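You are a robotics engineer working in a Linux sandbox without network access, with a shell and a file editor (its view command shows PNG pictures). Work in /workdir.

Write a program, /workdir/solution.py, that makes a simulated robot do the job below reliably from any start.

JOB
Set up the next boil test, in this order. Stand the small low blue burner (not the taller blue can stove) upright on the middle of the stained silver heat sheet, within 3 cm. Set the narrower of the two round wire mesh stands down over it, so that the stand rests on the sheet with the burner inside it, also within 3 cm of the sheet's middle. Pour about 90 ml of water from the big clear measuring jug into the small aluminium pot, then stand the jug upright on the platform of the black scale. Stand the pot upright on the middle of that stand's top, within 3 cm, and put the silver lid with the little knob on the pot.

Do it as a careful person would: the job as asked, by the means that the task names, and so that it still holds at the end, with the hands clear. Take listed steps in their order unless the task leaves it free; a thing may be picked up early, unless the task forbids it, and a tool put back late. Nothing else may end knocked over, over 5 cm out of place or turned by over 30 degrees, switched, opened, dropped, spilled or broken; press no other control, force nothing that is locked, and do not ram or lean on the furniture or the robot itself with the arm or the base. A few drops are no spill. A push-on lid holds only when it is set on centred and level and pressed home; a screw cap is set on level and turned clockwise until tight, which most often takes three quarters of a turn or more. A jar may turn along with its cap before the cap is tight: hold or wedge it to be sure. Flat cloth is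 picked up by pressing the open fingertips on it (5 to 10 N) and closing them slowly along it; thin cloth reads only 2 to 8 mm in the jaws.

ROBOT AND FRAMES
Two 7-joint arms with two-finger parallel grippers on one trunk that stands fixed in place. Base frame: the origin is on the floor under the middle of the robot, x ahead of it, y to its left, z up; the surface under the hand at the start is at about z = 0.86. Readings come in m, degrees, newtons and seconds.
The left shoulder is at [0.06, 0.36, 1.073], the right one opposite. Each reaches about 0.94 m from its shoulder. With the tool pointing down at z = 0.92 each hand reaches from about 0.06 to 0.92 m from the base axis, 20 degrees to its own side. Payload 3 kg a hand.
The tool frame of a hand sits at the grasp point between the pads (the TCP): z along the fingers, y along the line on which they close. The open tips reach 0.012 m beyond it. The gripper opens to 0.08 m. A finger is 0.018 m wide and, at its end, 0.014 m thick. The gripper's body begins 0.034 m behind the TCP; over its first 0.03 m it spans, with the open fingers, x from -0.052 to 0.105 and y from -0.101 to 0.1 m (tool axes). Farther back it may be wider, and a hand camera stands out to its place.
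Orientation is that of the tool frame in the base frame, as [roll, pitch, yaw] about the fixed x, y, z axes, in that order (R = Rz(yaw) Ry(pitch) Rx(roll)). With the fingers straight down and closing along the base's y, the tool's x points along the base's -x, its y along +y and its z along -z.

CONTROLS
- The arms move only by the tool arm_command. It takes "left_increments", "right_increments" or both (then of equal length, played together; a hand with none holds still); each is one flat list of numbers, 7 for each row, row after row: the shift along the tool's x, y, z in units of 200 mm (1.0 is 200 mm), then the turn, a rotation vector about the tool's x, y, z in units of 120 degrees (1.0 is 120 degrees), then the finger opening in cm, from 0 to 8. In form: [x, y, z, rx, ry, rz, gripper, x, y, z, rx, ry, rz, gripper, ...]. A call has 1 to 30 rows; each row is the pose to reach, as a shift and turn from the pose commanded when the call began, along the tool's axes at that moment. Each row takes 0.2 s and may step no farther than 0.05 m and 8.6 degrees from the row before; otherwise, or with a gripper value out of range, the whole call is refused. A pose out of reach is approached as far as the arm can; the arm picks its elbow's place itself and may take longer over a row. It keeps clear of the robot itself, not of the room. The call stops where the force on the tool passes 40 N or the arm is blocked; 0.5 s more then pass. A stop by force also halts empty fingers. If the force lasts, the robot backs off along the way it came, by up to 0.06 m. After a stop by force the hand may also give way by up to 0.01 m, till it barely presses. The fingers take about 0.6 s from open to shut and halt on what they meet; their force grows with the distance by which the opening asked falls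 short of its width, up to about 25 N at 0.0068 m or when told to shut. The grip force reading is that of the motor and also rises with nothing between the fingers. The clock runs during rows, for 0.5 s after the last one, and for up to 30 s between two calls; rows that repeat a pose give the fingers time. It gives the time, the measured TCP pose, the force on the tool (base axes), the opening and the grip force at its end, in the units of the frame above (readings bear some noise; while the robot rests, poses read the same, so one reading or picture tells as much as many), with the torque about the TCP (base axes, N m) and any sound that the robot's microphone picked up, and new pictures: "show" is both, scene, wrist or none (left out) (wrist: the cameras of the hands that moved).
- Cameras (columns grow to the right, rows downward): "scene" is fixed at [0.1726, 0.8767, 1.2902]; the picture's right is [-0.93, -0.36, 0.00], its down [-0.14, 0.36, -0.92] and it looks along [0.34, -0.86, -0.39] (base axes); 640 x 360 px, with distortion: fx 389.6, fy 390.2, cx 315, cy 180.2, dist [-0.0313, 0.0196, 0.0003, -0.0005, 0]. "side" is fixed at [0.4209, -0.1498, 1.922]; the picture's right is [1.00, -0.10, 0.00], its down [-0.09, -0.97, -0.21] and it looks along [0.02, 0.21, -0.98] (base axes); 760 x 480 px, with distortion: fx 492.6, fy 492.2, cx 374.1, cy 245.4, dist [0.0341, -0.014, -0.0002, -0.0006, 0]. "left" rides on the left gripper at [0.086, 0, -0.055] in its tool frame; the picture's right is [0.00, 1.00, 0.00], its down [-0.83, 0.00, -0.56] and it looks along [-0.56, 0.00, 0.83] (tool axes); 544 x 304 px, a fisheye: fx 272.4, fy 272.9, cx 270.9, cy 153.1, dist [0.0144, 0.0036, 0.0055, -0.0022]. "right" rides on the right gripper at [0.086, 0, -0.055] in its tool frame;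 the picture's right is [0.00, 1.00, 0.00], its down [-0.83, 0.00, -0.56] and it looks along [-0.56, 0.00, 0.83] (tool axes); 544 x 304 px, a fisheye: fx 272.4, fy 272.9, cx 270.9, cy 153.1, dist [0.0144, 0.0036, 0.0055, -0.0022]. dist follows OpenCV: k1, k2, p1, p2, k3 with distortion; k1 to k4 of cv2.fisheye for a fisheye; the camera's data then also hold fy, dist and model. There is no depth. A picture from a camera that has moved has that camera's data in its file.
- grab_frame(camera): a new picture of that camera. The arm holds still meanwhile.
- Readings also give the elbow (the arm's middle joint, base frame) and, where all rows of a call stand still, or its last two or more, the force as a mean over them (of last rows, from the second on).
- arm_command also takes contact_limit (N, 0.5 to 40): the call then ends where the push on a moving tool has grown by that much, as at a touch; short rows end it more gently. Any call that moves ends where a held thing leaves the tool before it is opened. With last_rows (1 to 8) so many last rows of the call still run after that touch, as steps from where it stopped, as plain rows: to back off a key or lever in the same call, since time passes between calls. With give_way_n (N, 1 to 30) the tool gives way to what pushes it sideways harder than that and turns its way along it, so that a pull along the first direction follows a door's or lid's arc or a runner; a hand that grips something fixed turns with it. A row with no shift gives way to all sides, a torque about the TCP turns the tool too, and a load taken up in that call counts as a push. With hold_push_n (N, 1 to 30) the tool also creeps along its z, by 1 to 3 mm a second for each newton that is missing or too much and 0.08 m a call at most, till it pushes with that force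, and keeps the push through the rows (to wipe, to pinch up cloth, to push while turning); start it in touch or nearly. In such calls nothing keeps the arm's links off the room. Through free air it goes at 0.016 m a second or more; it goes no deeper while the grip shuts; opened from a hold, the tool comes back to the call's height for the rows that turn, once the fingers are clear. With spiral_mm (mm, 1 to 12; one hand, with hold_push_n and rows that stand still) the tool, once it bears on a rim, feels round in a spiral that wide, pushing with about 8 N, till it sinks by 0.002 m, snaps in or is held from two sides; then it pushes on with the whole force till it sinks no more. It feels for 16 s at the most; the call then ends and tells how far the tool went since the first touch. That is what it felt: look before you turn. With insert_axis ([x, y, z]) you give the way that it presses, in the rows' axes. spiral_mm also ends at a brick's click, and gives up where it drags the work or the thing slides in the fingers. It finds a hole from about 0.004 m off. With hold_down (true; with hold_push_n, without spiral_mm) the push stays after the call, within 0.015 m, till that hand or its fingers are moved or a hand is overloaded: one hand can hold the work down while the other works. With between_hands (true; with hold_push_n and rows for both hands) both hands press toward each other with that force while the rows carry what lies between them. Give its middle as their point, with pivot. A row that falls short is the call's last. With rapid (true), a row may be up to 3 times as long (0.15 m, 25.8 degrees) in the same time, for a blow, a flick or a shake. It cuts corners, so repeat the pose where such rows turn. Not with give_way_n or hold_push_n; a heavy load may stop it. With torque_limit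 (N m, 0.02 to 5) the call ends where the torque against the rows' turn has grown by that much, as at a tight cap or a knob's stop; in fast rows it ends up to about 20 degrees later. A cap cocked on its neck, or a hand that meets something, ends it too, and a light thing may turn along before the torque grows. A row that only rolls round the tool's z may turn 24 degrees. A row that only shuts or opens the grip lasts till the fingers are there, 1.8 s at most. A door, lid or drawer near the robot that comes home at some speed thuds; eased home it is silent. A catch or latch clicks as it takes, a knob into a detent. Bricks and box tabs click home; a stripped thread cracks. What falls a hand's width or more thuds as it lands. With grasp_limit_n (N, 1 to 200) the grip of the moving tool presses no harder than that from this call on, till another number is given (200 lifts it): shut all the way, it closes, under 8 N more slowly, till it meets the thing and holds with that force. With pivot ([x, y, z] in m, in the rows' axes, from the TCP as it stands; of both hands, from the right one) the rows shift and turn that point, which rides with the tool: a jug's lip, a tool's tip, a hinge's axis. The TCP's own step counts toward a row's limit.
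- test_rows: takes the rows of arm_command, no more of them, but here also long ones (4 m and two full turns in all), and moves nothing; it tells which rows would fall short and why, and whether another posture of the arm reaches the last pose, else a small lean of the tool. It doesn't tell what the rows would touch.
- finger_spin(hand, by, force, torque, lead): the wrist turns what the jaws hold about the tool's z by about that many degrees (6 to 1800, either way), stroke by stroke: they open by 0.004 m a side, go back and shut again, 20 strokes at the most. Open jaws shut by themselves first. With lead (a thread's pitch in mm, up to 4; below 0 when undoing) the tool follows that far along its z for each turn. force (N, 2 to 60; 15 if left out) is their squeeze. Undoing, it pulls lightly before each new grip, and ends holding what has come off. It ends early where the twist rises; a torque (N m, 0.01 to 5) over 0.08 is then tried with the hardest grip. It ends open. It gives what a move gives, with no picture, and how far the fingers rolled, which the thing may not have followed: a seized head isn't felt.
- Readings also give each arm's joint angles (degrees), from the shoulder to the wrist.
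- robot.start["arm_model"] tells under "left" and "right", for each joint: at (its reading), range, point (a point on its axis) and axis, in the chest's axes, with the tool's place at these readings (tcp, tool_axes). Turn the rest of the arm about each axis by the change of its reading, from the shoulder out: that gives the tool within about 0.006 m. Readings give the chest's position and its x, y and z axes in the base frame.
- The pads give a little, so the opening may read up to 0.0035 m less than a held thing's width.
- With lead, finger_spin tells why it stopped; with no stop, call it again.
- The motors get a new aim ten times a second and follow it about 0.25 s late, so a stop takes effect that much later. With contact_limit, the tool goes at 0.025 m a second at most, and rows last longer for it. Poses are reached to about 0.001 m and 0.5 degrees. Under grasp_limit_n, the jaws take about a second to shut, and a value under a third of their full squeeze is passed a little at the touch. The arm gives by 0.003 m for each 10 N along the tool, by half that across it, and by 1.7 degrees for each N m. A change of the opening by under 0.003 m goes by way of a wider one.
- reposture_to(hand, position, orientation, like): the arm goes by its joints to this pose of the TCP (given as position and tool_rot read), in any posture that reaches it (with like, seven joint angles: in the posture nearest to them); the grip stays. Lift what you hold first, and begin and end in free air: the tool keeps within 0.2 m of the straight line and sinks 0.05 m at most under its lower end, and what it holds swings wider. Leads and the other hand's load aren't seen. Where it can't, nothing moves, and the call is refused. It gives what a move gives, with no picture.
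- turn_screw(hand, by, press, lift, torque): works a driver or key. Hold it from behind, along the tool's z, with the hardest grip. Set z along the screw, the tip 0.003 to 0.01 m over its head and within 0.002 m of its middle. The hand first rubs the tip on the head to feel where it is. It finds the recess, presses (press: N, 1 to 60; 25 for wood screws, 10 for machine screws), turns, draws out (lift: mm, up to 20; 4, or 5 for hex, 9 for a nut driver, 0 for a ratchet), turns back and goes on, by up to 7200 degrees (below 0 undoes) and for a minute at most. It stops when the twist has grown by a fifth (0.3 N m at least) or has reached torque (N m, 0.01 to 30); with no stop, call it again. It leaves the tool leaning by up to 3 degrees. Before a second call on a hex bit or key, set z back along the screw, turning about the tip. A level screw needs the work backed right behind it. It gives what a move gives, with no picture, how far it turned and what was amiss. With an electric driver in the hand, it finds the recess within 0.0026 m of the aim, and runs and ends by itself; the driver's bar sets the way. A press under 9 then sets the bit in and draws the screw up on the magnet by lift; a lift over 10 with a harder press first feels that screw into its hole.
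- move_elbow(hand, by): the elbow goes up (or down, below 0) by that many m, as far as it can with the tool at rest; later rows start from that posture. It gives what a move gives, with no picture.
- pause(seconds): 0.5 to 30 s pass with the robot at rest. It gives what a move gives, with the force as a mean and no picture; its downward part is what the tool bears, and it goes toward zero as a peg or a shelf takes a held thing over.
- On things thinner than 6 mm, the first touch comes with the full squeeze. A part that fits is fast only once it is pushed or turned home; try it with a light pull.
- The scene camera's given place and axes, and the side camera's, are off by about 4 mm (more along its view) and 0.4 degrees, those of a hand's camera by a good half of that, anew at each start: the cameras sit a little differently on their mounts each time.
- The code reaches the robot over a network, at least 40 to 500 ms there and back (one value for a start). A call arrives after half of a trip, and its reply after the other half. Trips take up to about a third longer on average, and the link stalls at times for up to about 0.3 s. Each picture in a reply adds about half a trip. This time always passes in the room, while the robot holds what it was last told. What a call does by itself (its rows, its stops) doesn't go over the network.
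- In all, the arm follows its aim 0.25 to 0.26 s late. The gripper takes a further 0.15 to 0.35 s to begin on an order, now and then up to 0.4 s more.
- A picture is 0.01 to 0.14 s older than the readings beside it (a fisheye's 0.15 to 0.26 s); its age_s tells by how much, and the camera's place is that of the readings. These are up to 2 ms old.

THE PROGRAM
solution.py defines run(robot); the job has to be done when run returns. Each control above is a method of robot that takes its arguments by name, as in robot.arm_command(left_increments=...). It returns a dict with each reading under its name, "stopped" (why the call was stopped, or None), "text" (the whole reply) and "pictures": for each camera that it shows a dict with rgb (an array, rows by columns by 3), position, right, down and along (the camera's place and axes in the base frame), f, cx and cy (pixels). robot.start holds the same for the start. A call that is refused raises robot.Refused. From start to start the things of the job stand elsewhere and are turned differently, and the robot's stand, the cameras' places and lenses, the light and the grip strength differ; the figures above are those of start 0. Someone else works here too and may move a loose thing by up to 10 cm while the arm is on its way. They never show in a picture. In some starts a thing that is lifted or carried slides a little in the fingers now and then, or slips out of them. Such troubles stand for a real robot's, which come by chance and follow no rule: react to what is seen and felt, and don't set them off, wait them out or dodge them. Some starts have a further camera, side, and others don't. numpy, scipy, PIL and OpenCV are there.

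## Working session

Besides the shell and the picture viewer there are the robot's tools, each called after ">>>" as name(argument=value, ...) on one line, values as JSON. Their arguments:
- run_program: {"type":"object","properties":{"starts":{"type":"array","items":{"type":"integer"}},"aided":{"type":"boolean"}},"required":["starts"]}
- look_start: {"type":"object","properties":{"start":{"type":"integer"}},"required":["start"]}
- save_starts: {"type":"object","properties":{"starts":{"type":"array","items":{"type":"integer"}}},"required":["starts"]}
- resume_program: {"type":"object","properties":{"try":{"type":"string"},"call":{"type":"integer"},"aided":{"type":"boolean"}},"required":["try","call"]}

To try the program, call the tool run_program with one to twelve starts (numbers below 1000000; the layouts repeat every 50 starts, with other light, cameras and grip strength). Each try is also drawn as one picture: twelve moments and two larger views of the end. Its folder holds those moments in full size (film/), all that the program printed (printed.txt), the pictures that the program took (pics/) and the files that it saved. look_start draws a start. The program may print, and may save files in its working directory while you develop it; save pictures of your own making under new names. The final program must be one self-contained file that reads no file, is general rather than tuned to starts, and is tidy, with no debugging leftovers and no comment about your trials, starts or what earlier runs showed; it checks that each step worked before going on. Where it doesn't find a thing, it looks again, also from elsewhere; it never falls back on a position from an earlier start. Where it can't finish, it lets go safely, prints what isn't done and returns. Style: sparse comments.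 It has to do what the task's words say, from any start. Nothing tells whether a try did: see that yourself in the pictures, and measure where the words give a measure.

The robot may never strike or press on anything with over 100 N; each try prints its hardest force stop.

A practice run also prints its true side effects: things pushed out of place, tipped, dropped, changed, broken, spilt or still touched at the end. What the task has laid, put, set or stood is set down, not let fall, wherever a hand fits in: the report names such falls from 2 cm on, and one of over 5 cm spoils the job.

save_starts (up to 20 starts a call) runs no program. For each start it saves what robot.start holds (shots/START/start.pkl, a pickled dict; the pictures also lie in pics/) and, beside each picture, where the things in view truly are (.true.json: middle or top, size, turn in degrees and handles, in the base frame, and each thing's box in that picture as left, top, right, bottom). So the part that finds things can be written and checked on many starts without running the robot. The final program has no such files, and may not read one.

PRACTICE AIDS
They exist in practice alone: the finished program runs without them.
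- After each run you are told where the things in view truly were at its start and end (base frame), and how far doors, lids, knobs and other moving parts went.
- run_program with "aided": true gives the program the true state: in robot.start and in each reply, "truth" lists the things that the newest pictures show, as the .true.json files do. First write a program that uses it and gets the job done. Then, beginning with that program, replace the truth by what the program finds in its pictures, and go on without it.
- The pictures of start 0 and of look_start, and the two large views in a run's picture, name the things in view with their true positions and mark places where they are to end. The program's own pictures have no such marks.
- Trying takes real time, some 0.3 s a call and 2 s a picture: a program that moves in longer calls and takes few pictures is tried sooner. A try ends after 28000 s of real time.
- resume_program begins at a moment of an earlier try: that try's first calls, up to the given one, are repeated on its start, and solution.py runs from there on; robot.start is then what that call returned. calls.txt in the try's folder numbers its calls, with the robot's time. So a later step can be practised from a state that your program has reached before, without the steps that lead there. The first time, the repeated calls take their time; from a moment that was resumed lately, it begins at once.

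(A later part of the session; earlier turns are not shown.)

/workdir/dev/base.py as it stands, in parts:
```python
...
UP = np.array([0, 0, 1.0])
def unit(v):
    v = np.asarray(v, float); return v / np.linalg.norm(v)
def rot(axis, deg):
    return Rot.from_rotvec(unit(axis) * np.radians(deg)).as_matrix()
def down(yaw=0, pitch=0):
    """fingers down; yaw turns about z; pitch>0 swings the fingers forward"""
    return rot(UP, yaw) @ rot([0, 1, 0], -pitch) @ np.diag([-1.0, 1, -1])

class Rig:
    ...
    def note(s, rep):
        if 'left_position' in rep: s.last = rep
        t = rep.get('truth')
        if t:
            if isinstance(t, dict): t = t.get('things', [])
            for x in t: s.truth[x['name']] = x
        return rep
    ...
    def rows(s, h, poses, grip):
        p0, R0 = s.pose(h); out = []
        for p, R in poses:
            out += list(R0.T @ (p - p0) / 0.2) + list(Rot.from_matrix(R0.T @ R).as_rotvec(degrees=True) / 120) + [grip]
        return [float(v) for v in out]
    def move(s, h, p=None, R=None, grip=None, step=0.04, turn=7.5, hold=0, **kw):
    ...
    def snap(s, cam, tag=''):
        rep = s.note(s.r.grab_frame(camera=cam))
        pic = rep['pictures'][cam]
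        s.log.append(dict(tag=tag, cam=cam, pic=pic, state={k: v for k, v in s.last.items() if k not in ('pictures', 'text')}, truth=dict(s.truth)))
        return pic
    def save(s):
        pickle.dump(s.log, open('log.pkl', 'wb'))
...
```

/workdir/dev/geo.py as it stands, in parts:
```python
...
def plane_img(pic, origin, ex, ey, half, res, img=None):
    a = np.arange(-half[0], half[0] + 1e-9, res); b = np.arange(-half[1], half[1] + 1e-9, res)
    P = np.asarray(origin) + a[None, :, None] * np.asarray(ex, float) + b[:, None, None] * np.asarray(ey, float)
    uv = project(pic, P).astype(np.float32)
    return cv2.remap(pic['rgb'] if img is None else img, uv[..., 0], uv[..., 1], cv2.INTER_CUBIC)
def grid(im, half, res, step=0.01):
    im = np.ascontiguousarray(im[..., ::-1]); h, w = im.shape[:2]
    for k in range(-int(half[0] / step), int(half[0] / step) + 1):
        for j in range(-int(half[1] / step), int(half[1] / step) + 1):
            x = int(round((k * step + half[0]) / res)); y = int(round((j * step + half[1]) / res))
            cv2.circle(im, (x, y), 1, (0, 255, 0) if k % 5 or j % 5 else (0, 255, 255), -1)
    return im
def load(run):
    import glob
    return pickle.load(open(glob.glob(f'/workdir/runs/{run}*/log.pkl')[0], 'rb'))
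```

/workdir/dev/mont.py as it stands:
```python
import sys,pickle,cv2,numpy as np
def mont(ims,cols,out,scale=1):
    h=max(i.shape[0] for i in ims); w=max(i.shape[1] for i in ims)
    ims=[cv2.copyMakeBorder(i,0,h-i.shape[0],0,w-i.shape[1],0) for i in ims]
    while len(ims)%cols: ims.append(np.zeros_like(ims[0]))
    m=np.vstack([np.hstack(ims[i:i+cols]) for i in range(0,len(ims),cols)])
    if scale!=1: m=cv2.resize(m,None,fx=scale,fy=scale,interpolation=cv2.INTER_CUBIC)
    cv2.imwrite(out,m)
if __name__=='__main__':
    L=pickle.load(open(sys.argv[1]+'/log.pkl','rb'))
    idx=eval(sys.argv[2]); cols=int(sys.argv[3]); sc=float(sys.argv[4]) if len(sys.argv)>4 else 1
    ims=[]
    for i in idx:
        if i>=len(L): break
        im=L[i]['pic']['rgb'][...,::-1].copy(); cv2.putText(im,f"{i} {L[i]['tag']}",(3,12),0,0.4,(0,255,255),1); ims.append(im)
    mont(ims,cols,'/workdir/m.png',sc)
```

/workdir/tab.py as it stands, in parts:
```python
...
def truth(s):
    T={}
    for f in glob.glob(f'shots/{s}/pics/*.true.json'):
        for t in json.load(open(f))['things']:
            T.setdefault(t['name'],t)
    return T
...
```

View /workdir/m.png

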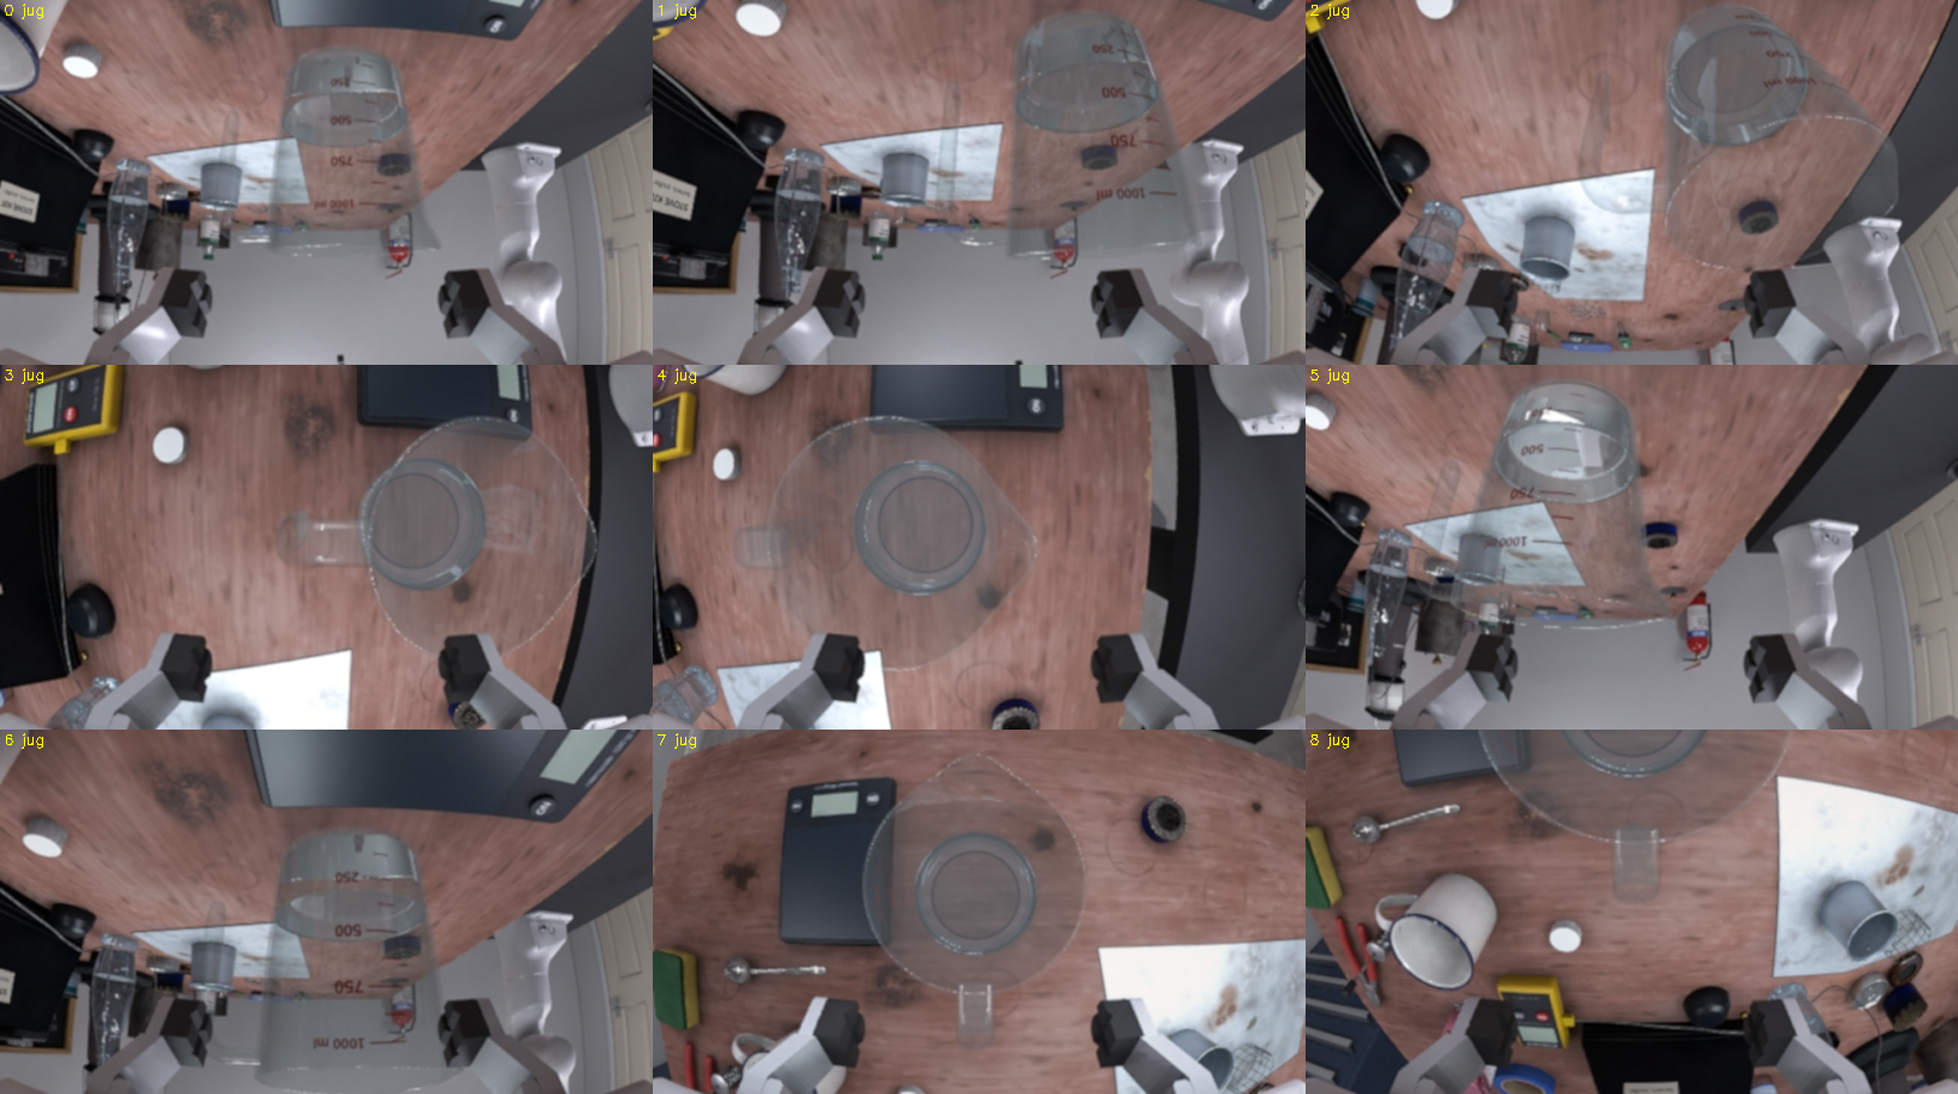

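View /workdir/m2.png

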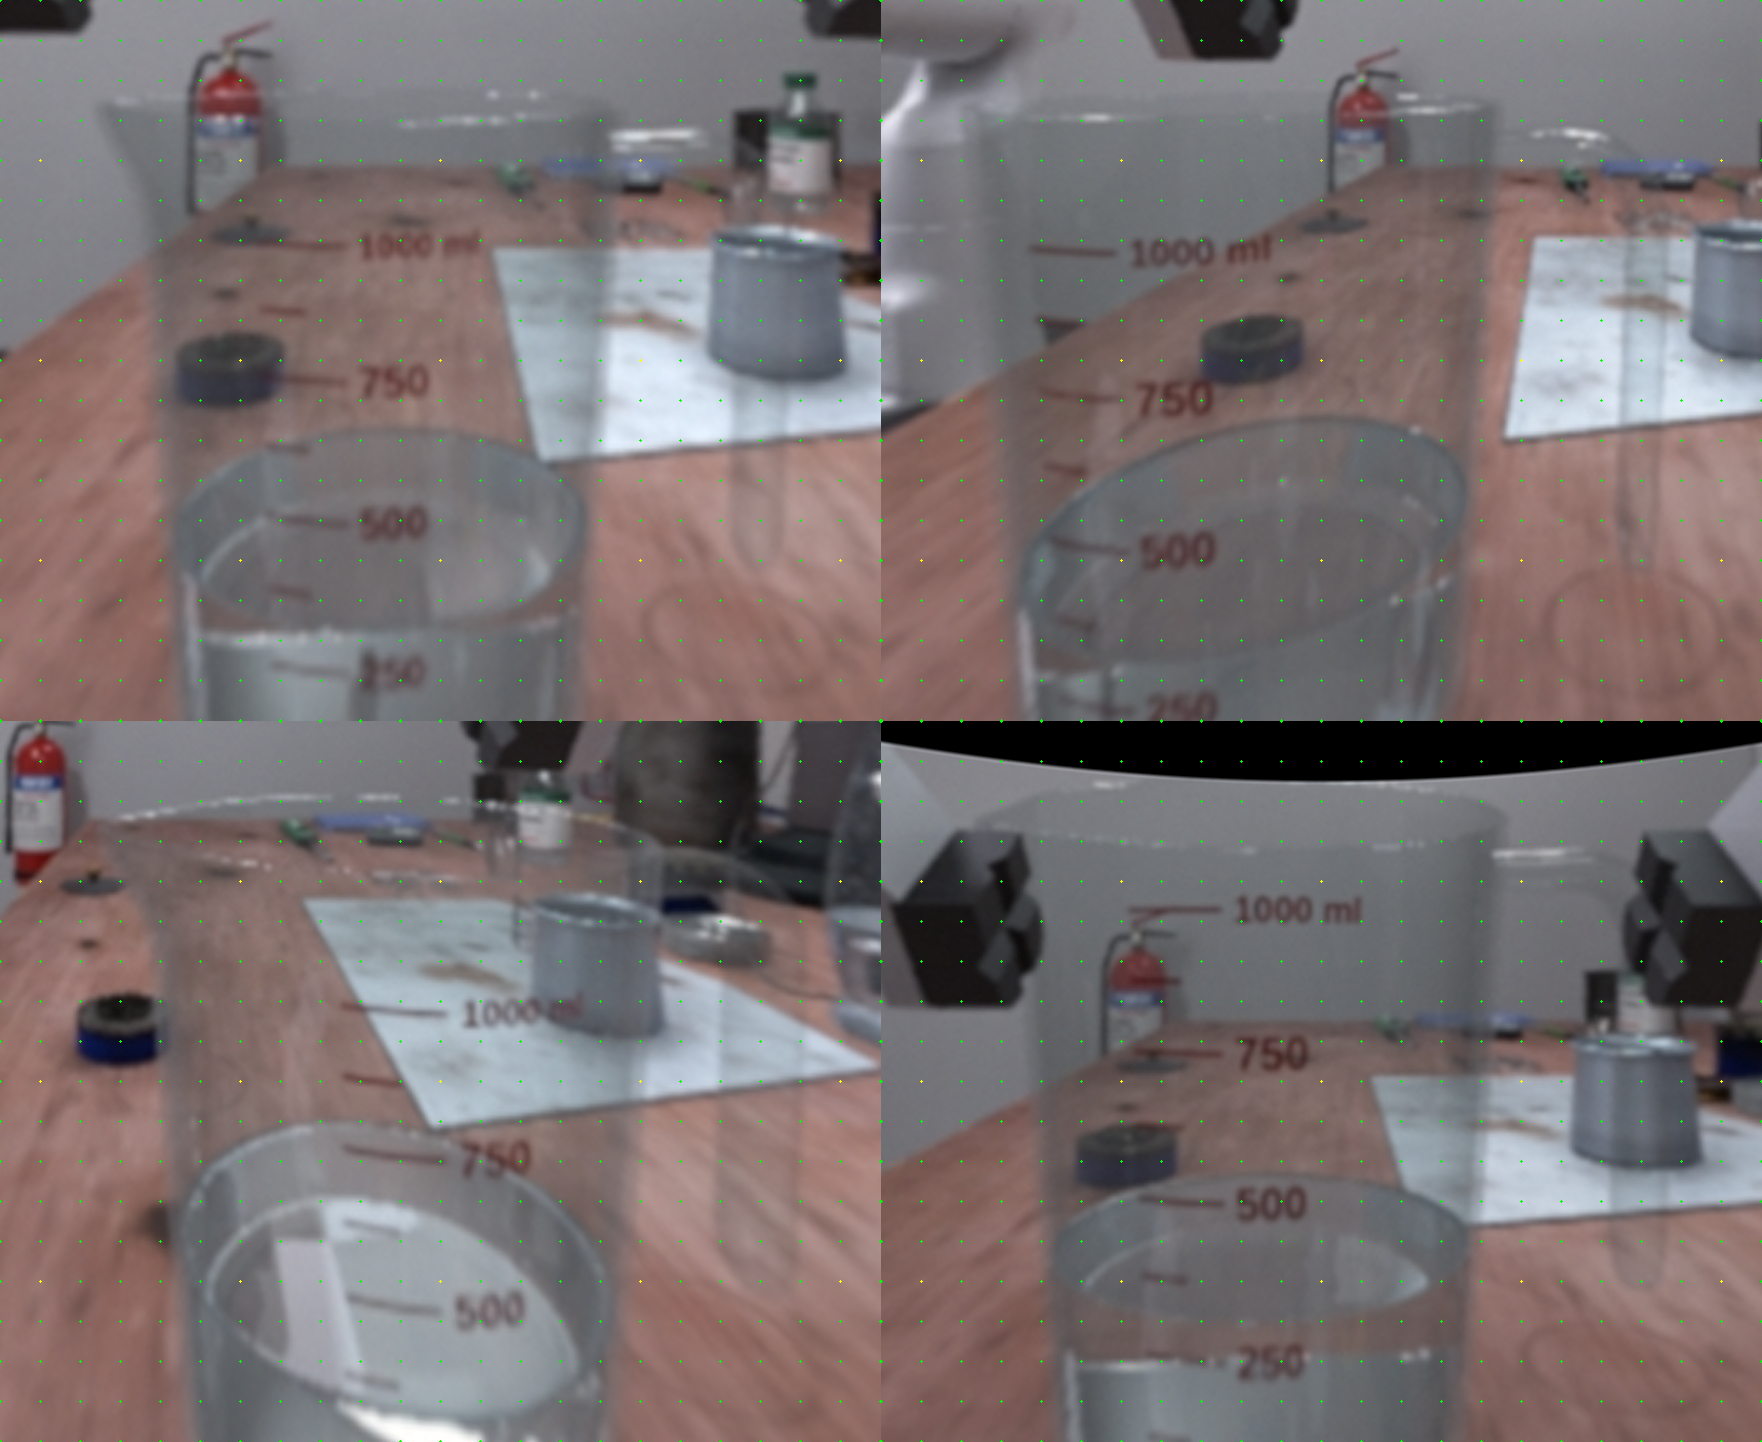

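```bash
cd /workdir/dev; python3 - <<'E'
from geo import *
from mont import mont
L=load('004'); M=load('003'); ims=[]
for pic,z in ((L[7]['pic'],1.005),(L[3]['pic'],1.005),(L[8]['pic'],0.998),(L[7]['pic'],0.902)):
    half=(0.11,0.08); res=0.00025
    im=plane_img(pic,[0.54,-0.127,z],[1,0,0],[0,-1,0],half,res)
    im=np.clip((im.astype(float)-70)*2.5,0,255).astype(np.uint8)
    ims.append(grid(im,half,res))
mont(ims,2,'/workdir/m.png')
ims=[]
for i,c in ((6,[0.739,0.218,0.898]),(7,[0.739,0.218,0.898]),(7,[0.739,0.218,0.862]),(9,[0.711,0.113,0.92]),(10,[0.711,0.113,0.92]),(10,[0.711,0.113,0.862]),(1,[0.382,0.411,0.862]),(1,[0.382,0.411,0.881]),(4,[0.442,0.072,0.882])):
    half=(0.05,0.05); res=0.0002
    ims.append(grid(plane_img(M[i]['pic'],c,[1,0,0],[0,-1,0],half,res),half,res))
mont(ims,3,'/workdir/m2.png')
E
```

```text
(no output)
```

View /workdir/m.png

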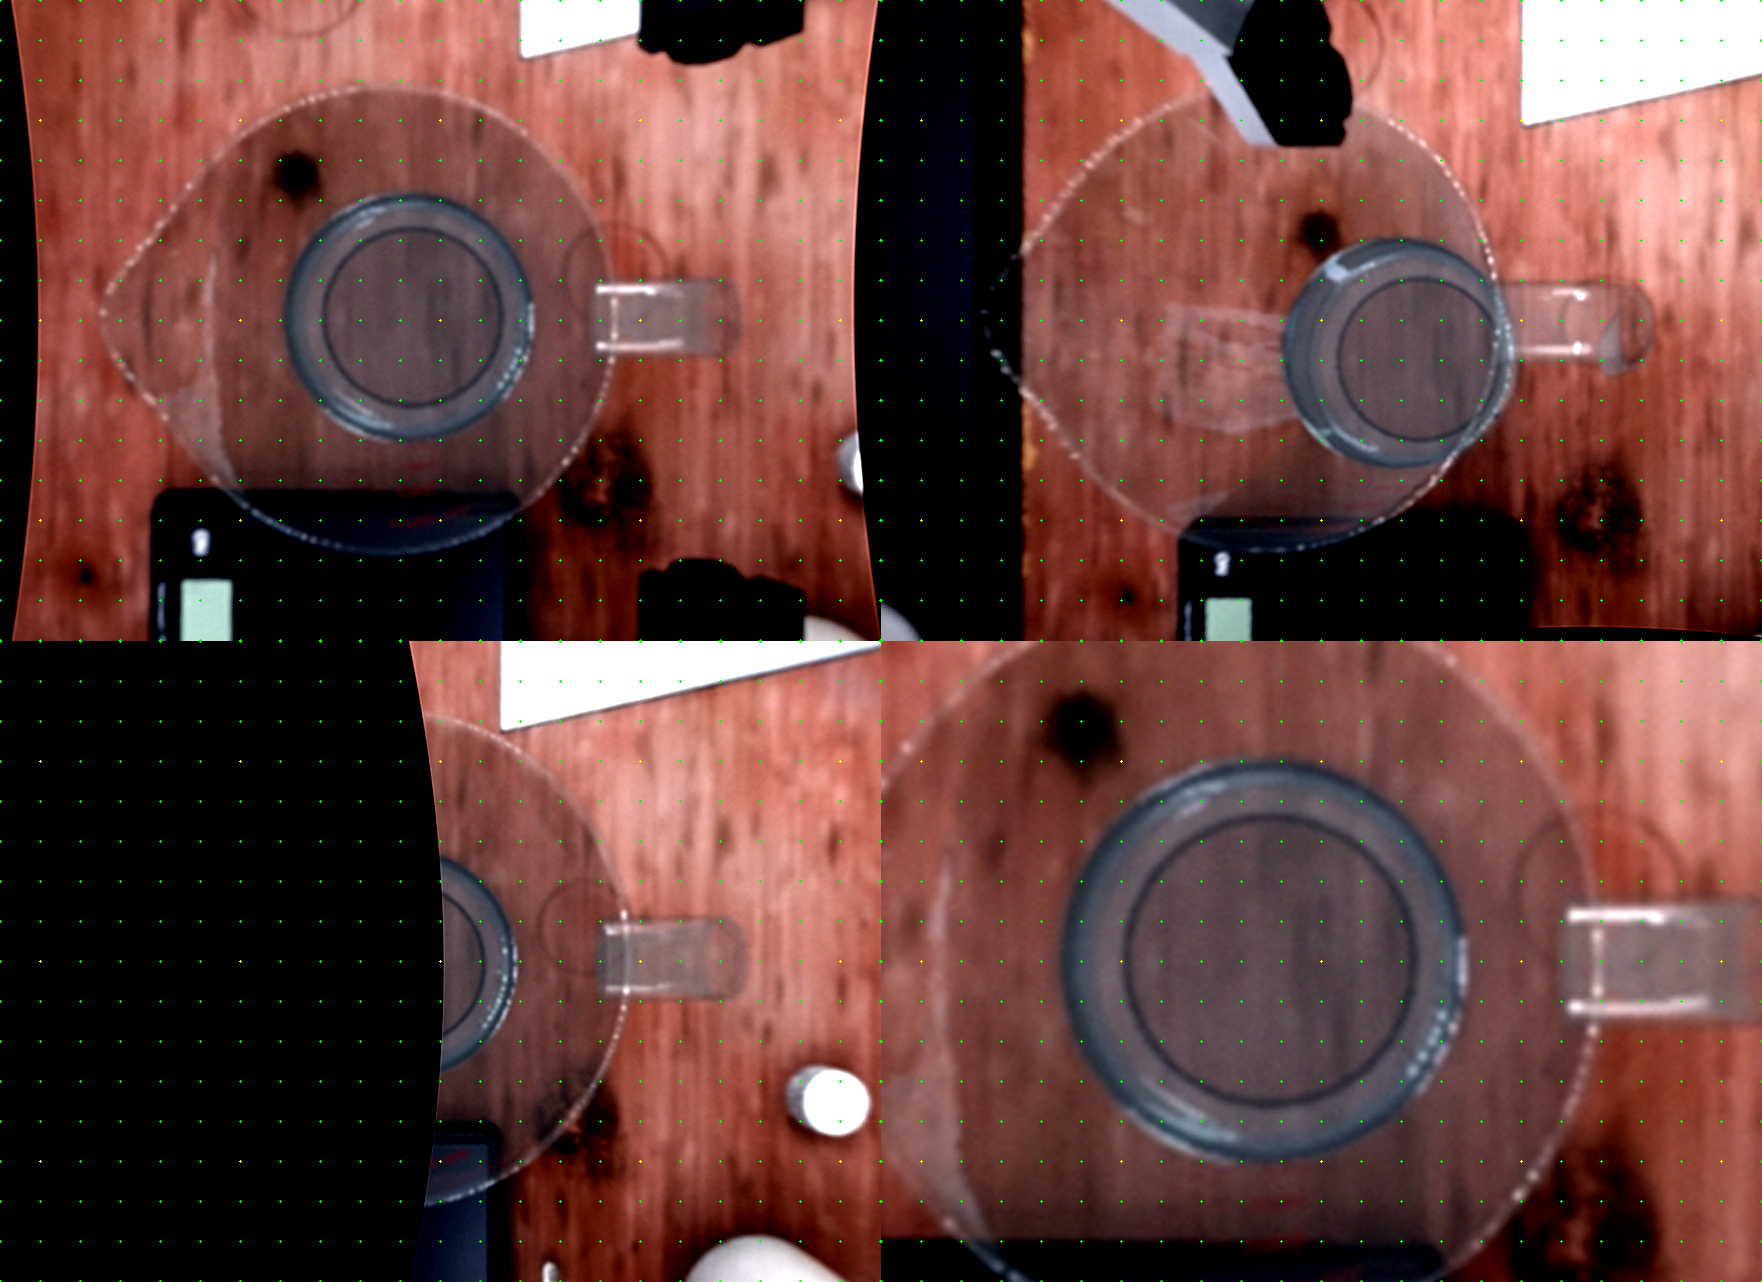

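View /workdir/m2.png

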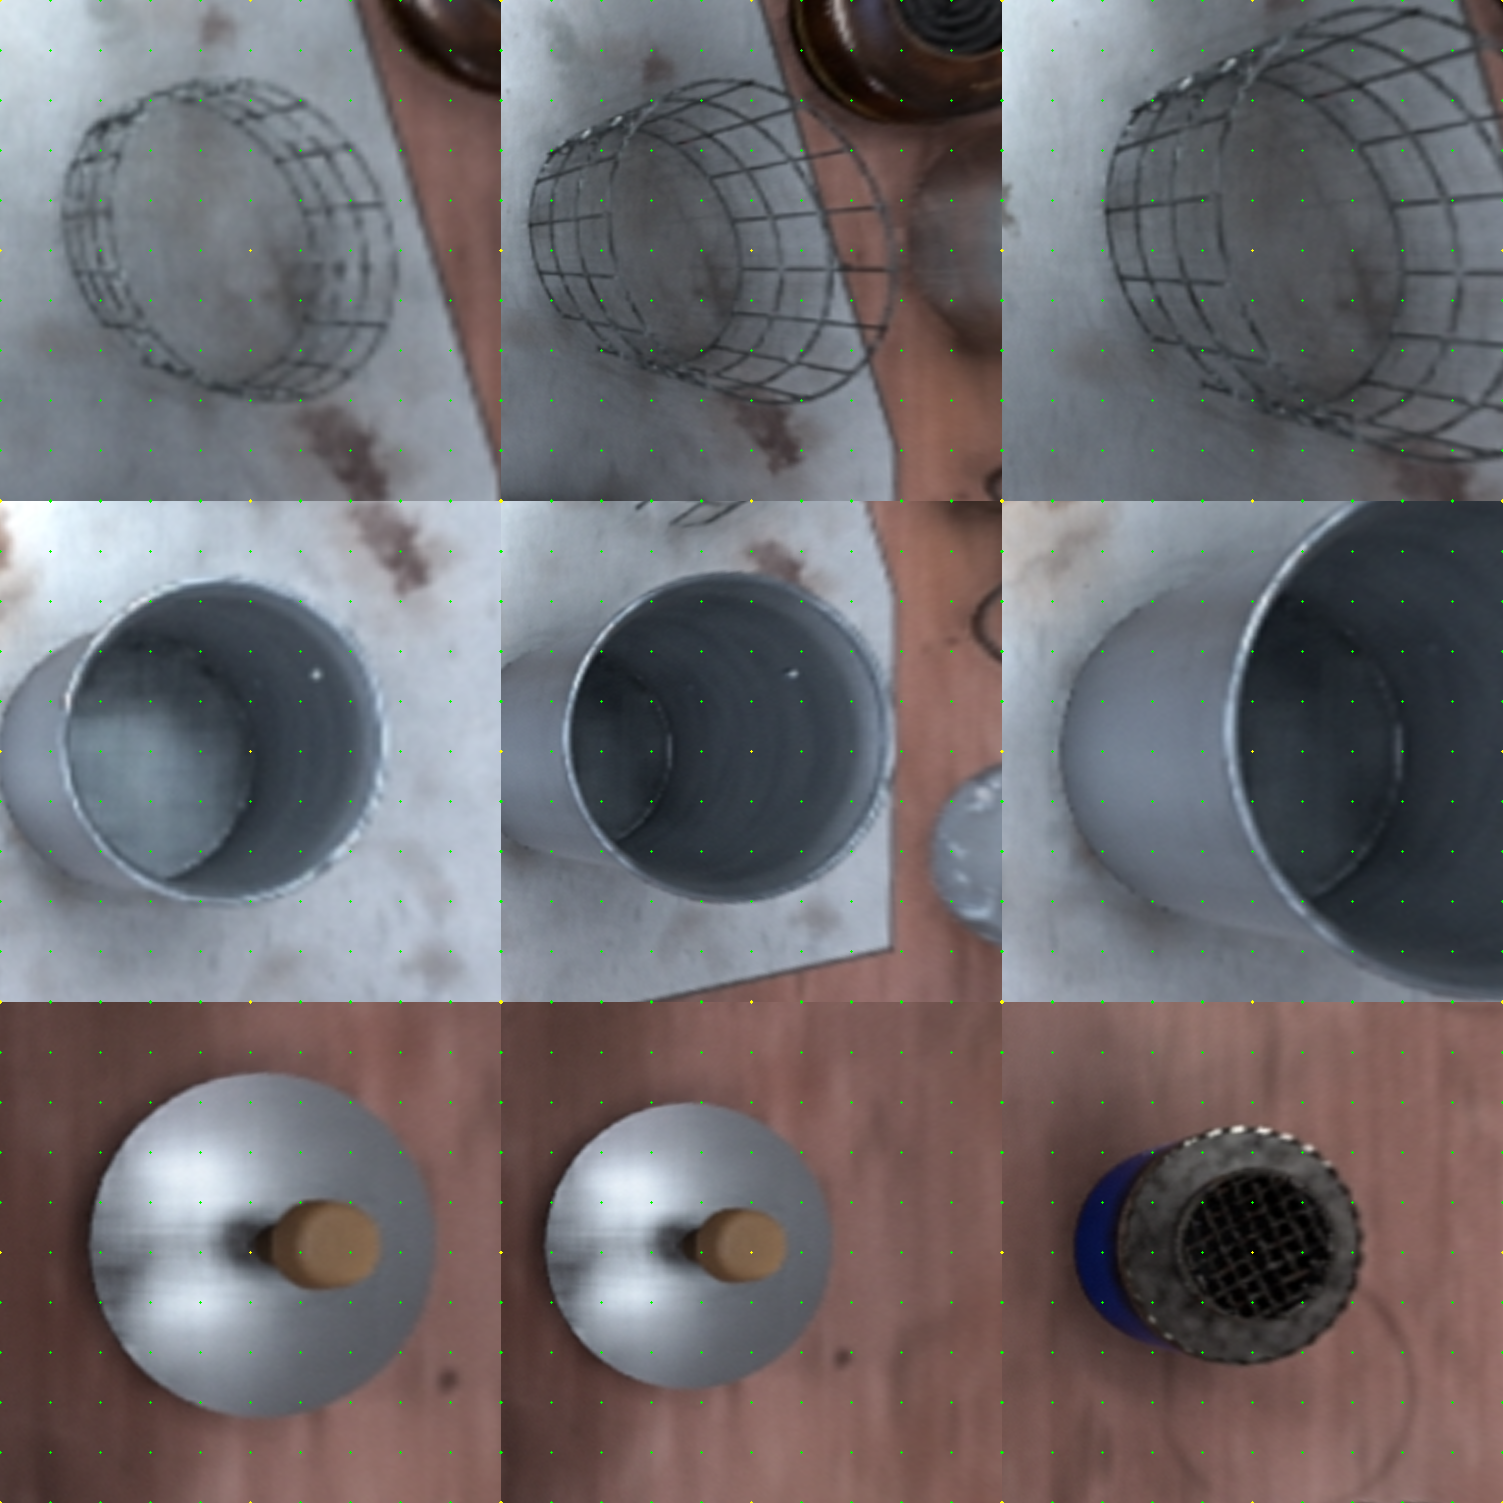

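```bash
cd /workdir/dev && cat > e3.py <<'E'
def jugframe(g):
    t = g.truth['water jug']
    c = np.array(t['centre']); h = np.array(t['handles'][0]); u = unit((h - c) * [1, 1, 0])
    a = c - 0.0135 * u; a[2] = 0.86
    return a, u
def tell(g, tag, h='right'):
    g.snap('side', tag)
    t = g.truth['water jug']
    print(tag, 'tcp', g.last[h + '_position'], g.last[h + '_tool_rot'], 'open', g.last[h + '_opening'], g.last[h + '_finger_force'], 'M', g.last[h + '_moment'], 'F', g.last.get(h + '_mean force'), '|', t['centre'], t.get('tilt'), t['yaw'], t.get('handles'), {k: v for k, v in t.items() if k not in ('centre', 'tilt', 'yaw', 'handles', 'name', 'box', 'size')})
def run(robot):
    g = Rig(robot)
    g.move('left', [0.5, 0.45, 1.25], down())
    for name, r, z, pitch, op in [('topbar', 0.072, 0.133, 0, 5), ('corner', 0.086, 0.128, 0, 5), ('deep', 0.092, 0.12, 0, 5), ('rim', 0.057, 0.13, 0, 4)]:
        g.snap('side')
        a, u = jugframe(g)
        yaw = np.degrees(np.arctan2(u[1], u[0]))
        R = down(yaw, 0); p = a + r * u + z * UP
        if name == 'rim':
            u = rot(UP, -90) @ u; p = a + r * u + z * UP
        g.move('right', p + [0, 0, 0.08], R, grip=op)
        g.move('right', p, R, step=0.02)
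        g.move('right', grip=0, hold=5)
        tell(g, name + ' closed')
        g.move('right', p + [0, 0, 0.015], step=0.005)
        tell(g, name + ' lifted')
        g.note(robot.pause(seconds=10))
        tell(g, name + ' 10s')
        g.snap('right', name); g.snap('scene', name)
        g.move('right', p, step=0.005)
        g.move('right', grip=op, hold=4)
        g.move('right', p + [0, 0, 0.08])
        tell(g, name + ' released')
    g.save()
E
cat base.py e3.py > ../solution.py
```

```text
(no output)
```

>>> run_program(starts=[0], aided=true)

```text
start 0: the program ran to its end; ended at 103 s after 61 calls; force stops 0; side effects: none; picture: runs/005_start0/film.png
truly, at the start (base frame, m): small blue burner middle [0.442, 0.072, 0.871], turned -154.0 degrees; aluminium heat sheet middle [0.694, 0.179, 0.861], turned -90.0 degrees; small mesh pot stand middle [0.739, 0.218, 0.88], turned -62.0 degrees; water jug middle [0.54, -0.127, 0.932], turned 0.0 degrees; aluminium pot middle [0.711, 0.113, 0.891], turned -90.0 degrees; scale platform top [0.512, -0.27, 0.878], turned -90.0 degrees; small mesh pot stand top top [0.739, 0.218, 0.898], turned -90.0 degrees; aluminium pot lid middle [0.382, 0.411, 0.87], turned 106.0 degrees; thermometer probe middle [0.856, 0.072, 0.981], turned -90.0 degrees; white bottle cap middle [0.74, -0.195, 0.867], turned -90.0 degrees; kit bin lid middle [0.938, -0.075, 1.023], turned to -0.0 degrees (shut 0.0, open 110.0); enamel mug middle [0.7, -0.32, 0.9], turned -120.0 degrees; braided probe lead middle [0.863, 0.062, 0.937]; clear water bottle middle [0.852, 0.079, 0.958], turned -90.0 degrees; dark weighing dish middle [0.853, -0.032, 0.875], turned -90.0 degrees; thermometer power button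 middle [0.847, -0.235, 0.888], slid to -0.0 (shut 0.0, open 0.002)
truly, at the end (base frame, m): small blue burner middle [0.442, 0.072, 0.871], turned -154.0 degrees; aluminium heat sheet middle [0.694, 0.179, 0.861], turned -90.0 degrees; small mesh pot stand middle [0.739, 0.218, 0.88], turned -62.0 degrees; water jug middle [0.543, -0.131, 0.932], turned -3.0 degrees; aluminium pot middle [0.711, 0.113, 0.891], turned -90.0 degrees; scale platform top [0.512, -0.27, 0.878], turned -90.0 degrees; small mesh pot stand top top [0.739, 0.218, 0.898], turned -90.0 degrees; aluminium pot lid middle [0.382, 0.411, 0.87], turned 106.0 degrees; scale power button middle [0.432, -0.227, 0.876], slid to -0.0 (shut 0.0, open 0.002); black digital scale middle [0.49, -0.27, 0.869], turned -90.0 degrees; scale tare button middle [0.432, -0.313, 0.876], slid to -0.0 (shut 0.0, open 0.002); enamel mug middle [0.7, -0.32, 0.9], turned -120.0 degrees; teaspoon middle [0.605, -0.35, 0.867], turned -87.0 degrees; white bottle cap middle [0.74, -0.195, 0.867], turned -90.0 degrees; thermometer power button middle [0.847, -0.235, 0.888], slid to -0.0 (shut 0.0, open 0.002); thermometer unit button middle [0.847, -0.265, 0.888], slid to -0.0 (shut 0.0, open 0.002)
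truly, parts that move: kit bin lid turns from 0 (shut) to 110 (open) degrees: -0 at the start, -0 to -0 on the way, -0 at the end; thermometer power button slides from 0 (shut) to 2 (open) mm: -0 at the start, -0 to -0 on the way, -0 at the end; scale power button slides from 0 (shut) to 2 (open) mm: -0 at the start, -0 to -0 on the way, -0 at the end; scale tare button slides from 0 (shut) to 2 (open) mm: -0 at the start, -0 to -0 on the way, -0 at the end; thermometer unit button slides from 0 (shut) to 2 (open) mm: -0 at the start, -0 to -0 on the way, -0 at the end
0.126, 0.932] 0 1.0 [[0.619, -0.125, 0.94]] {'foot_top_z': [0.86, 1.005]}
corner closed tcp [0.6116, -0.1246, 0.9864] [179.9, 0.0, -179.1] open 0.0221 24.9 M [0.01, 0.01, 0.01] F [0.37, -0.55, -0.02] | [0.539, -0.126, 0.932] 0 1.0 [[0.619, -0.124, 0.94]] {'foot_top_z': [0.86, 1.005]}
corner lifted tcp [0.6112, -0.1247, 1.0014] [180.0, 0.3, -179.2] open 0.0221 25.2 M [-0.02, -0.21, -0.03] F None | [0.545, -0.125, 0.939] 7 1.0 [[0.624, -0.124, 0.956]] {'foot_top_z': [0.857, 1.021]}
corner 10s tcp [0.6111, -0.1247, 1.0015] [180.0, 0.3, -179.2] open 0.0221 25.5 M [0.01, -0.19, -0.01] F [-0.2, -0.09, -3.38] | [0.545, -0.125, 0.939] 7 1.0 [[0.624, -0.124, 0.956]] {'foot_top_z': [0.857, 1.021]}
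corner released tcp [0.609, -0.1265, 1.0658] [179.8, 0.1, -179.2] open 0.0501 0.1 M [0.03, 0.01, -0.01] F None | [0.543, -0.125, 0.932] 0 1.0 [[0.623, -0.124, 0.94]] {'foot_top_z': [0.86, 1.005]}
deep closed tcp [0.6216, -0.1233, 0.9803] [179.9, -0.2, -179.7] open 0.022 24.6 M [0.03, 0.03, -0.02] F [-0.27, 0.03, 0.08] | [0.543, -0.125, 0.932] 0 1.0 [[0.623, -0.124, 0.94]] {'foot_top_z': [0.86, 1.005]}
deep lifted tcp [0.6219, -0.1248, 0.9939] [179.9, 0.1, -179.7] open 0.0217 24.6 M [0.01, -0.14, 0.0] F None | [0.548, -0.125, 0.938] 6 0.0 [[0.627, -0.125, 0.954]] {'foot_top_z': [0.857, 1.019]}
deep 10s tcp [0.6219, -0.1248, 0.9939] [179.9, 0.1, -179.7] open 0.0217 24.8 M [0.0, -0.13, 0.0] F [-0.18, -0.06, -2.86] | [0.548, -0.125, 0.938] 6 0.0 [[0.627, -0.125, 0.954]] {'foot_top_z': [0.857, 1.019]}
deep released tcp [0.622, -0.1265, 1.0599] [179.8, 0.1, -179.7] open 0.05 0.1 M [0.0, 0.03, -0.01] F None | [0.542, -0.124, 0.932] 0 0.0 [[0.622, -0.123, 0.94]] {'foot_top_z': [0.86, 1.005]}
rim closed tcp [0.53, -0.1792, 0.9922] [179.7, 0.0, -178.9] open 0.0054 24.9 M [0.48, -0.03, 0.15] F [-1.16, 0.6, 1.03] | [0.543, -0.124, 0.933] 1 -2.0 [[0.624, -0.126, 0.94]] {'foot_top_z': [0.859, 1.006]}
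rim lifted tcp [0.5277, -0.1817, 1.0032] [-179.3, -0.2, -179.2] open 0.0045 25.2 M [-0.23, 0.0, 0.03] F None | [0.542, -0.131, 0.94] 5 -3.0 [[0.623, -0.134, 0.947]] {'foot_top_z': [0.862, 1.018]}
rim 10s tcp [0.5281, -0.1819, 1.0049] [-179.3, -0.2, -179.2] open 0.0045 24.8 M [-0.24, 0.01, 0.05] F [0.0, 0.0, -4.6] | [0.542, -0.131, 0.941] 5 -3.0 [[0.622, -0.135, 0.948]] {'foot_top_z': [0.864, 1.019]}
rim released tcp [0.5276, -0.1788, 1.068] [-179.5, -0.2, -179.1] open 0.0406 0.0 M [0.02, 0.02, 0.0] F None | [0.543, -0.131, 0.932] 0 -3.0 [[0.624, -0.135, 0.94]] {'foot_top_z': [0.86, 1.005]}
```

```bash
cd /workdir/dev && head -c 1500 ../runs/005_start0/printed.txt; cat > e4.py <<'E'
def jugframe(g):
    t = g.truth['water jug']
    c = np.array(t['centre']); h = np.array(t['handles'][0]); u = unit((h - c) * [1, 1, 0])
    a = c - 0.0135 * u; a[2] = 0.86
    return a, u
def tell(g, tag, h='right'):
    g.snap('side', tag)
    t = g.truth['water jug']
    print(tag, 'tcp', g.last[h + '_position'], g.last[h + '_tool_rot'], 'open', g.last[h + '_opening'], 'M', g.last[h + '_moment'], 'F', g.last.get(h + '_mean force'), '|', t['centre'], t.get('tilt'), t['yaw'], t.get('handles'), t['foot_top_z'], g.last[h + '_joint angles'])
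def run(robot):
    g = Rig(robot)
    g.move('left', [0.35, 0.45, 1.2], down())
    a, u = jugframe(g)
    R = down(-90, 0); p = a + 0.078 * u + 0.116 * UP
    print(robot.test_rows(right_increments=g.rows('right', [(p + [0, 0, 0.08], R)], 7))['text'])
    g.move('right', p + [0, 0, 0.08], R, grip=7)
    tell(g, 'above')
    g.snap('right', 'above')
    g.move('right', p, R, step=0.02, contact_limit=5)
    g.move('right', grip=0, hold=5)
    tell(g, 'closed'); g.snap('right', 'closed')
    g.move('right', p + [0, 0, 0.02], step=0.005)
    tell(g, 'lifted')
    g.note(robot.pause(seconds=30))
    tell(g, '30s')
    g.snap('right', 'lifted'); g.snap('scene', 'lifted')
    g.move('right', p + [0, 0, 0.1], step=0.01)
    g.move('right', [0.5, 0.1, 1.08], down(0), step=0.02, turn=4)
    tell(g, 'moved'); g.snap('right', 'moved')
    for k in range(5):
        g.move('right', None, rot([1, 0, 0], 10 * (k + 1)) @ down(0), turn=2)
        tell(g, 'tilt %d' % (10 * k + 10)); g.snap('right', 'tilt')
    g.snap('scene')
    g.save()
E
cat base.py e4.py > ../solution.py
```

```text
topbar closed tcp [0.6001, -0.1268, 0.9924] [180.0, 0.0, -179.3] open 0.0219 25.0 M [-0.05, 0.0, -0.07] F [-0.13, 0.57, 0.06] | [0.539, -0.127, 0.933] 0 0.0 [[0.62, -0.127, 0.94]] {'foot_top_z': [0.86, 1.005]}
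topbar lifted tcp [0.598, -0.1268, 1.0083] [180.0, 0.3, -179.1] open 0.0221 25.4 M [-0.01, -0.19, -0.01] F None | [0.546, -0.127, 0.94] 8 1.0 [[0.625, -0.126, 0.958]] {'foot_top_z': [0.857, 1.024]}
topbar 10s tcp [0.598, -0.1268, 1.0083] [180.0, 0.2, -179.1] open 0.0217 24.8 M [0.02, -0.1, -0.02] F [0.1, -0.07, -2.77] | [0.546, -0.127, 0.94] 8 1.0 [[0.625, -0.126, 0.958]] {'foot_top_z': [0.857, 1.024]}
topbar released tcp [0.5981, -0.1269, 1.0742] [179.9, 0.3, -179.1] open 0.0495 0.0 M [-0.02, 0.02, -0.03] F None | [0.539, -0.126, 0.932] 0 1.0 [[0.619, -0.125, 0.94]] {'foot_top_z': [0.86, 1.005]}
corner closed tcp [0.6116, -0.1246, 0.9864] [179.9, 0.0, -179.1] open 0.0221 24.9 M [0.01, 0.01, 0.01] F [0.37, -0.55, -0.02] | [0.539, -0.126, 0.932] 0 1.0 [[0.619, -0.124, 0.94]] {'foot_top_z': [0.86, 1.005]}
corner lifted tcp [0.6112, -0.1247, 1.0014] [180.0, 0.3, -179.2] open 0.0221 25.2 M [-0.02, -0.21, -0.03] F None | [0.545, -0.125, 0.939] 7 1.0 [[0.624, -0.124, 0.956]] {'foot_top_z': [0.857, 1.021]}
corner 10s tcp [0.6111, -0.1247, 1.0015] [180.0, 0.3, -179.2] open 0.0221 25.5 M [0.01, -0.19, -0.01] F [-0.2, -0.09, -3.38] | [0.545, -0.125, 0.939] 7 1.0 [[0.624, -0.124, 0.956]] {'foot_top_z': [0.857, 1.021]}
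corner released tcp [0.609, -0.1265, 1.0658] [179.8, 0.1, -179.
```

>>> run_program(starts=[0], aided=true)

```text
start 0: the program ran to its end; ended at 69 s after 35 calls; force stops 0; side effects: water jug tipped; water jug is still touched; picture: runs/006_start0/film.png
truly, at the start (base frame, m): small blue burner middle [0.442, 0.072, 0.871], turned -154.0 degrees; aluminium heat sheet middle [0.694, 0.179, 0.861], turned -90.0 degrees; small mesh pot stand middle [0.739, 0.218, 0.88], turned -62.0 degrees; water jug middle [0.54, -0.127, 0.932], turned 0.0 degrees; aluminium pot middle [0.711, 0.113, 0.891], turned -90.0 degrees; scale platform top [0.512, -0.27, 0.878], turned -90.0 degrees; small mesh pot stand top top [0.739, 0.218, 0.898], turned -90.0 degrees; aluminium pot lid middle [0.382, 0.411, 0.87], turned 106.0 degrees; thermometer probe middle [0.856, 0.072, 0.981], turned -90.0 degrees; white bottle cap middle [0.74, -0.195, 0.867], turned -90.0 degrees; kit bin lid middle [0.938, -0.075, 1.023], turned to -0.0 degrees (shut 0.0, open 110.0); enamel mug middle [0.7, -0.32, 0.9], turned -120.0 degrees; braided probe lead middle [0.863, 0.062, 0.937]; clear water bottle middle [0.852, 0.079, 0.958], turned -90.0 degrees; dark weighing dish middle [0.853, -0.032, 0.875], turned -90.0 degrees; thermometer power button middle [0.847, -0.235, 0.888], slid to -0.0 (shut 0.0, open 0.002)
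truly, at the end (base frame, m): small blue burner middle [0.442, 0.072, 0.871], turned -154.0 degrees; aluminium heat sheet middle [0.694, 0.179, 0.861], turned -90.0 degrees; small mesh pot stand middle [0.739, 0.218, 0.88], turned -62.0 degrees; water jug middle [0.498, 0.101, 1.0], turned 90.0 degrees; aluminium pot middle [0.711, 0.113, 0.891], turned -90.0 degrees; scale platform top [0.512, -0.27, 0.878], turned -90.0 degrees; small mesh pot stand top top [0.739, 0.218, 0.898], turned -90.0 degrees; aluminium pot lid middle [0.382, 0.411, 0.87], turned 106.0 degrees; thermometer probe middle [0.856, 0.072, 0.981], turned -90.0 degrees; clear water bottle middle [0.852, 0.079, 0.958], turned -90.0 degrees; scale power button middle [0.432, -0.227, 0.876], slid to -0.0 (shut 0.0, open 0.002); braided probe lead middle [0.863, 0.062, 0.937]; flat brown burner middle [0.815, 0.285, 0.867], turned -30.0 degrees; silver snuffer cap middle [0.849, 0.221, 0.869], turned -90.0 degrees; black digital scale middle [0.49, -0.27, 0.869], turned -90.0 degrees; dark weighing dish middle [0.853, -0.032, 0.875], turned -90.0 degrees
truly, parts that move: kit bin lid turns from 0 (shut) to 110 (open) degrees: -0 at the start, -0 to -0 on the way, -0 at the end; thermometer power button slides from 0 (shut) to 2 (open) mm: -0 at the start, -0 to -0 on the way, -0 at the end; scale power button slides from 0 (shut) to 2 (open) mm: -0 at the start, -0 to -0 on the way, -0 at the end; scale tare button slides from 0 (shut) to 2 (open) mm: -0 at the start, -0 to -0 on the way, -0 at the end
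every row is in reach
above tcp [0.6019, -0.1253, 1.0553] [179.9, 0.1, 89.8] open 0.0698 M [-0.04, 0.03, -0.01] F None | [0.54, -0.127, 0.932] 0 0.0 [[0.62, -0.126, 0.94]] [0.86, 1.005] [25.1, 8.1, -1.7, 110.6, 0.1, 61.2, 113.5]
closed tcp [0.6056, -0.127, 0.9777] [179.8, -0.2, 90.1] open 0.0487 M [-0.01, -0.04, -0.03] F [-0.76, 0.04, -0.03] | [0.542, -0.127, 0.933] 1 0.0 [[0.623, -0.127, 0.939]] [0.859, 1.008] [24.7, 13.5, -1.6, 115.4, 0.6, 50.9, 112.6]
lifted tcp [0.6065, -0.1266, 0.9958] [179.8, -0.3, 90.1] open 0.0478 M [-0.02, -0.26, 0.03] F None | [0.546, -0.127, 0.946] 2 0.0 [[0.626, -0.126, 0.956]] [0.87, 1.022] [24.7, 12.2, -1.6, 114.2, 0.6, 53.3, 112.6]
30s tcp [0.6069, -0.127, 0.9953] [180.0, -0.3, 90.0] open 0.0478 M [0.03, -0.34, 0.01] F [-0.01, -0.02, -4.49] | [0.546, -0.127, 0.946] 2 0.0 [[0.626, -0.126, 0.956]] [0.87, 1.022] [24.6, 12.3, -1.6, 114.1, 0.7, 53.4, 112.5]
moved tcp [0.4975, 0.1003, 1.0801] [-179.9, -0.1, 179.8] open 0.0478 M [0.32, -0.01, 0.01] F None | [0.497, 0.039, 1.03] 2 90.0 [[0.497, 0.119, 1.041]] [0.954, 1.106] [33.5, 15.4, 14.6, 97.4, -4.1, 68.0, 49.2]
tilt 10 tcp [0.499, 0.0995, 1.0782] [170.4, 0.1, -179.6] open 0.0479 M [0.27, 0.03, 0.0] F None | [0.5, 0.048, 1.019] 12 91.0 [[0.499, 0.125, 1.043]] [0.93, 1.108] [30.3, 11.5, 15.5, 104.9, 4.4, 57.2, 42.7]
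tilt 20 tcp [0.498, 0.099, 1.0791] [160.0, -0.1, -179.9] open 0.0479 M [0.2, 0.03, 0.01] F None | [0.498, 0.059, 1.011] 22 90.0 [[0.498, 0.131, 1.049]] [0.911, 1.111] [27.5, 8.4, 16.7, 111.5, 16.3, 47.7, 33.9]
tilt 30 tcp [0.499, 0.0996, 1.0796] [150.0, 0.1, 180.0] open 0.0479 M [0.12, 0.0, 0.01] F None | [0.499, 0.072, 1.006] 32 90.0 [[0.499, 0.136, 1.055]] [0.898, 1.114] [25.1, 6.5, 18.2, 116.2, 30.9, 40.5, 22.1]
tilt 40 tcp [0.4991, 0.1, 1.0781] [140.1, -0.1, -180.0] open 0.0479 M [0.08, -0.01, 0.03] F None | [0.499, 0.086, 1.001] 42 90.0 [[0.499, 0.14, 1.06]] [0.889, 1.113] [23.0, 5.7, 19.8, 119.2, 48.3, 36.6, 7.4]
tilt 50 tcp [0.4986, 0.1012, 1.0785] [129.9, -0.1, 180.0] open 0.0479 M [-0.05, 0.01, 0.03] F None | [0.498, 0.101, 1.0] 53 90.0 [[0.498, 0.144, 1.068]] [0.887, 1.113] [21.2, 5.4, 21.0, 120.9, 67.0, 36.6, -8.8]
```

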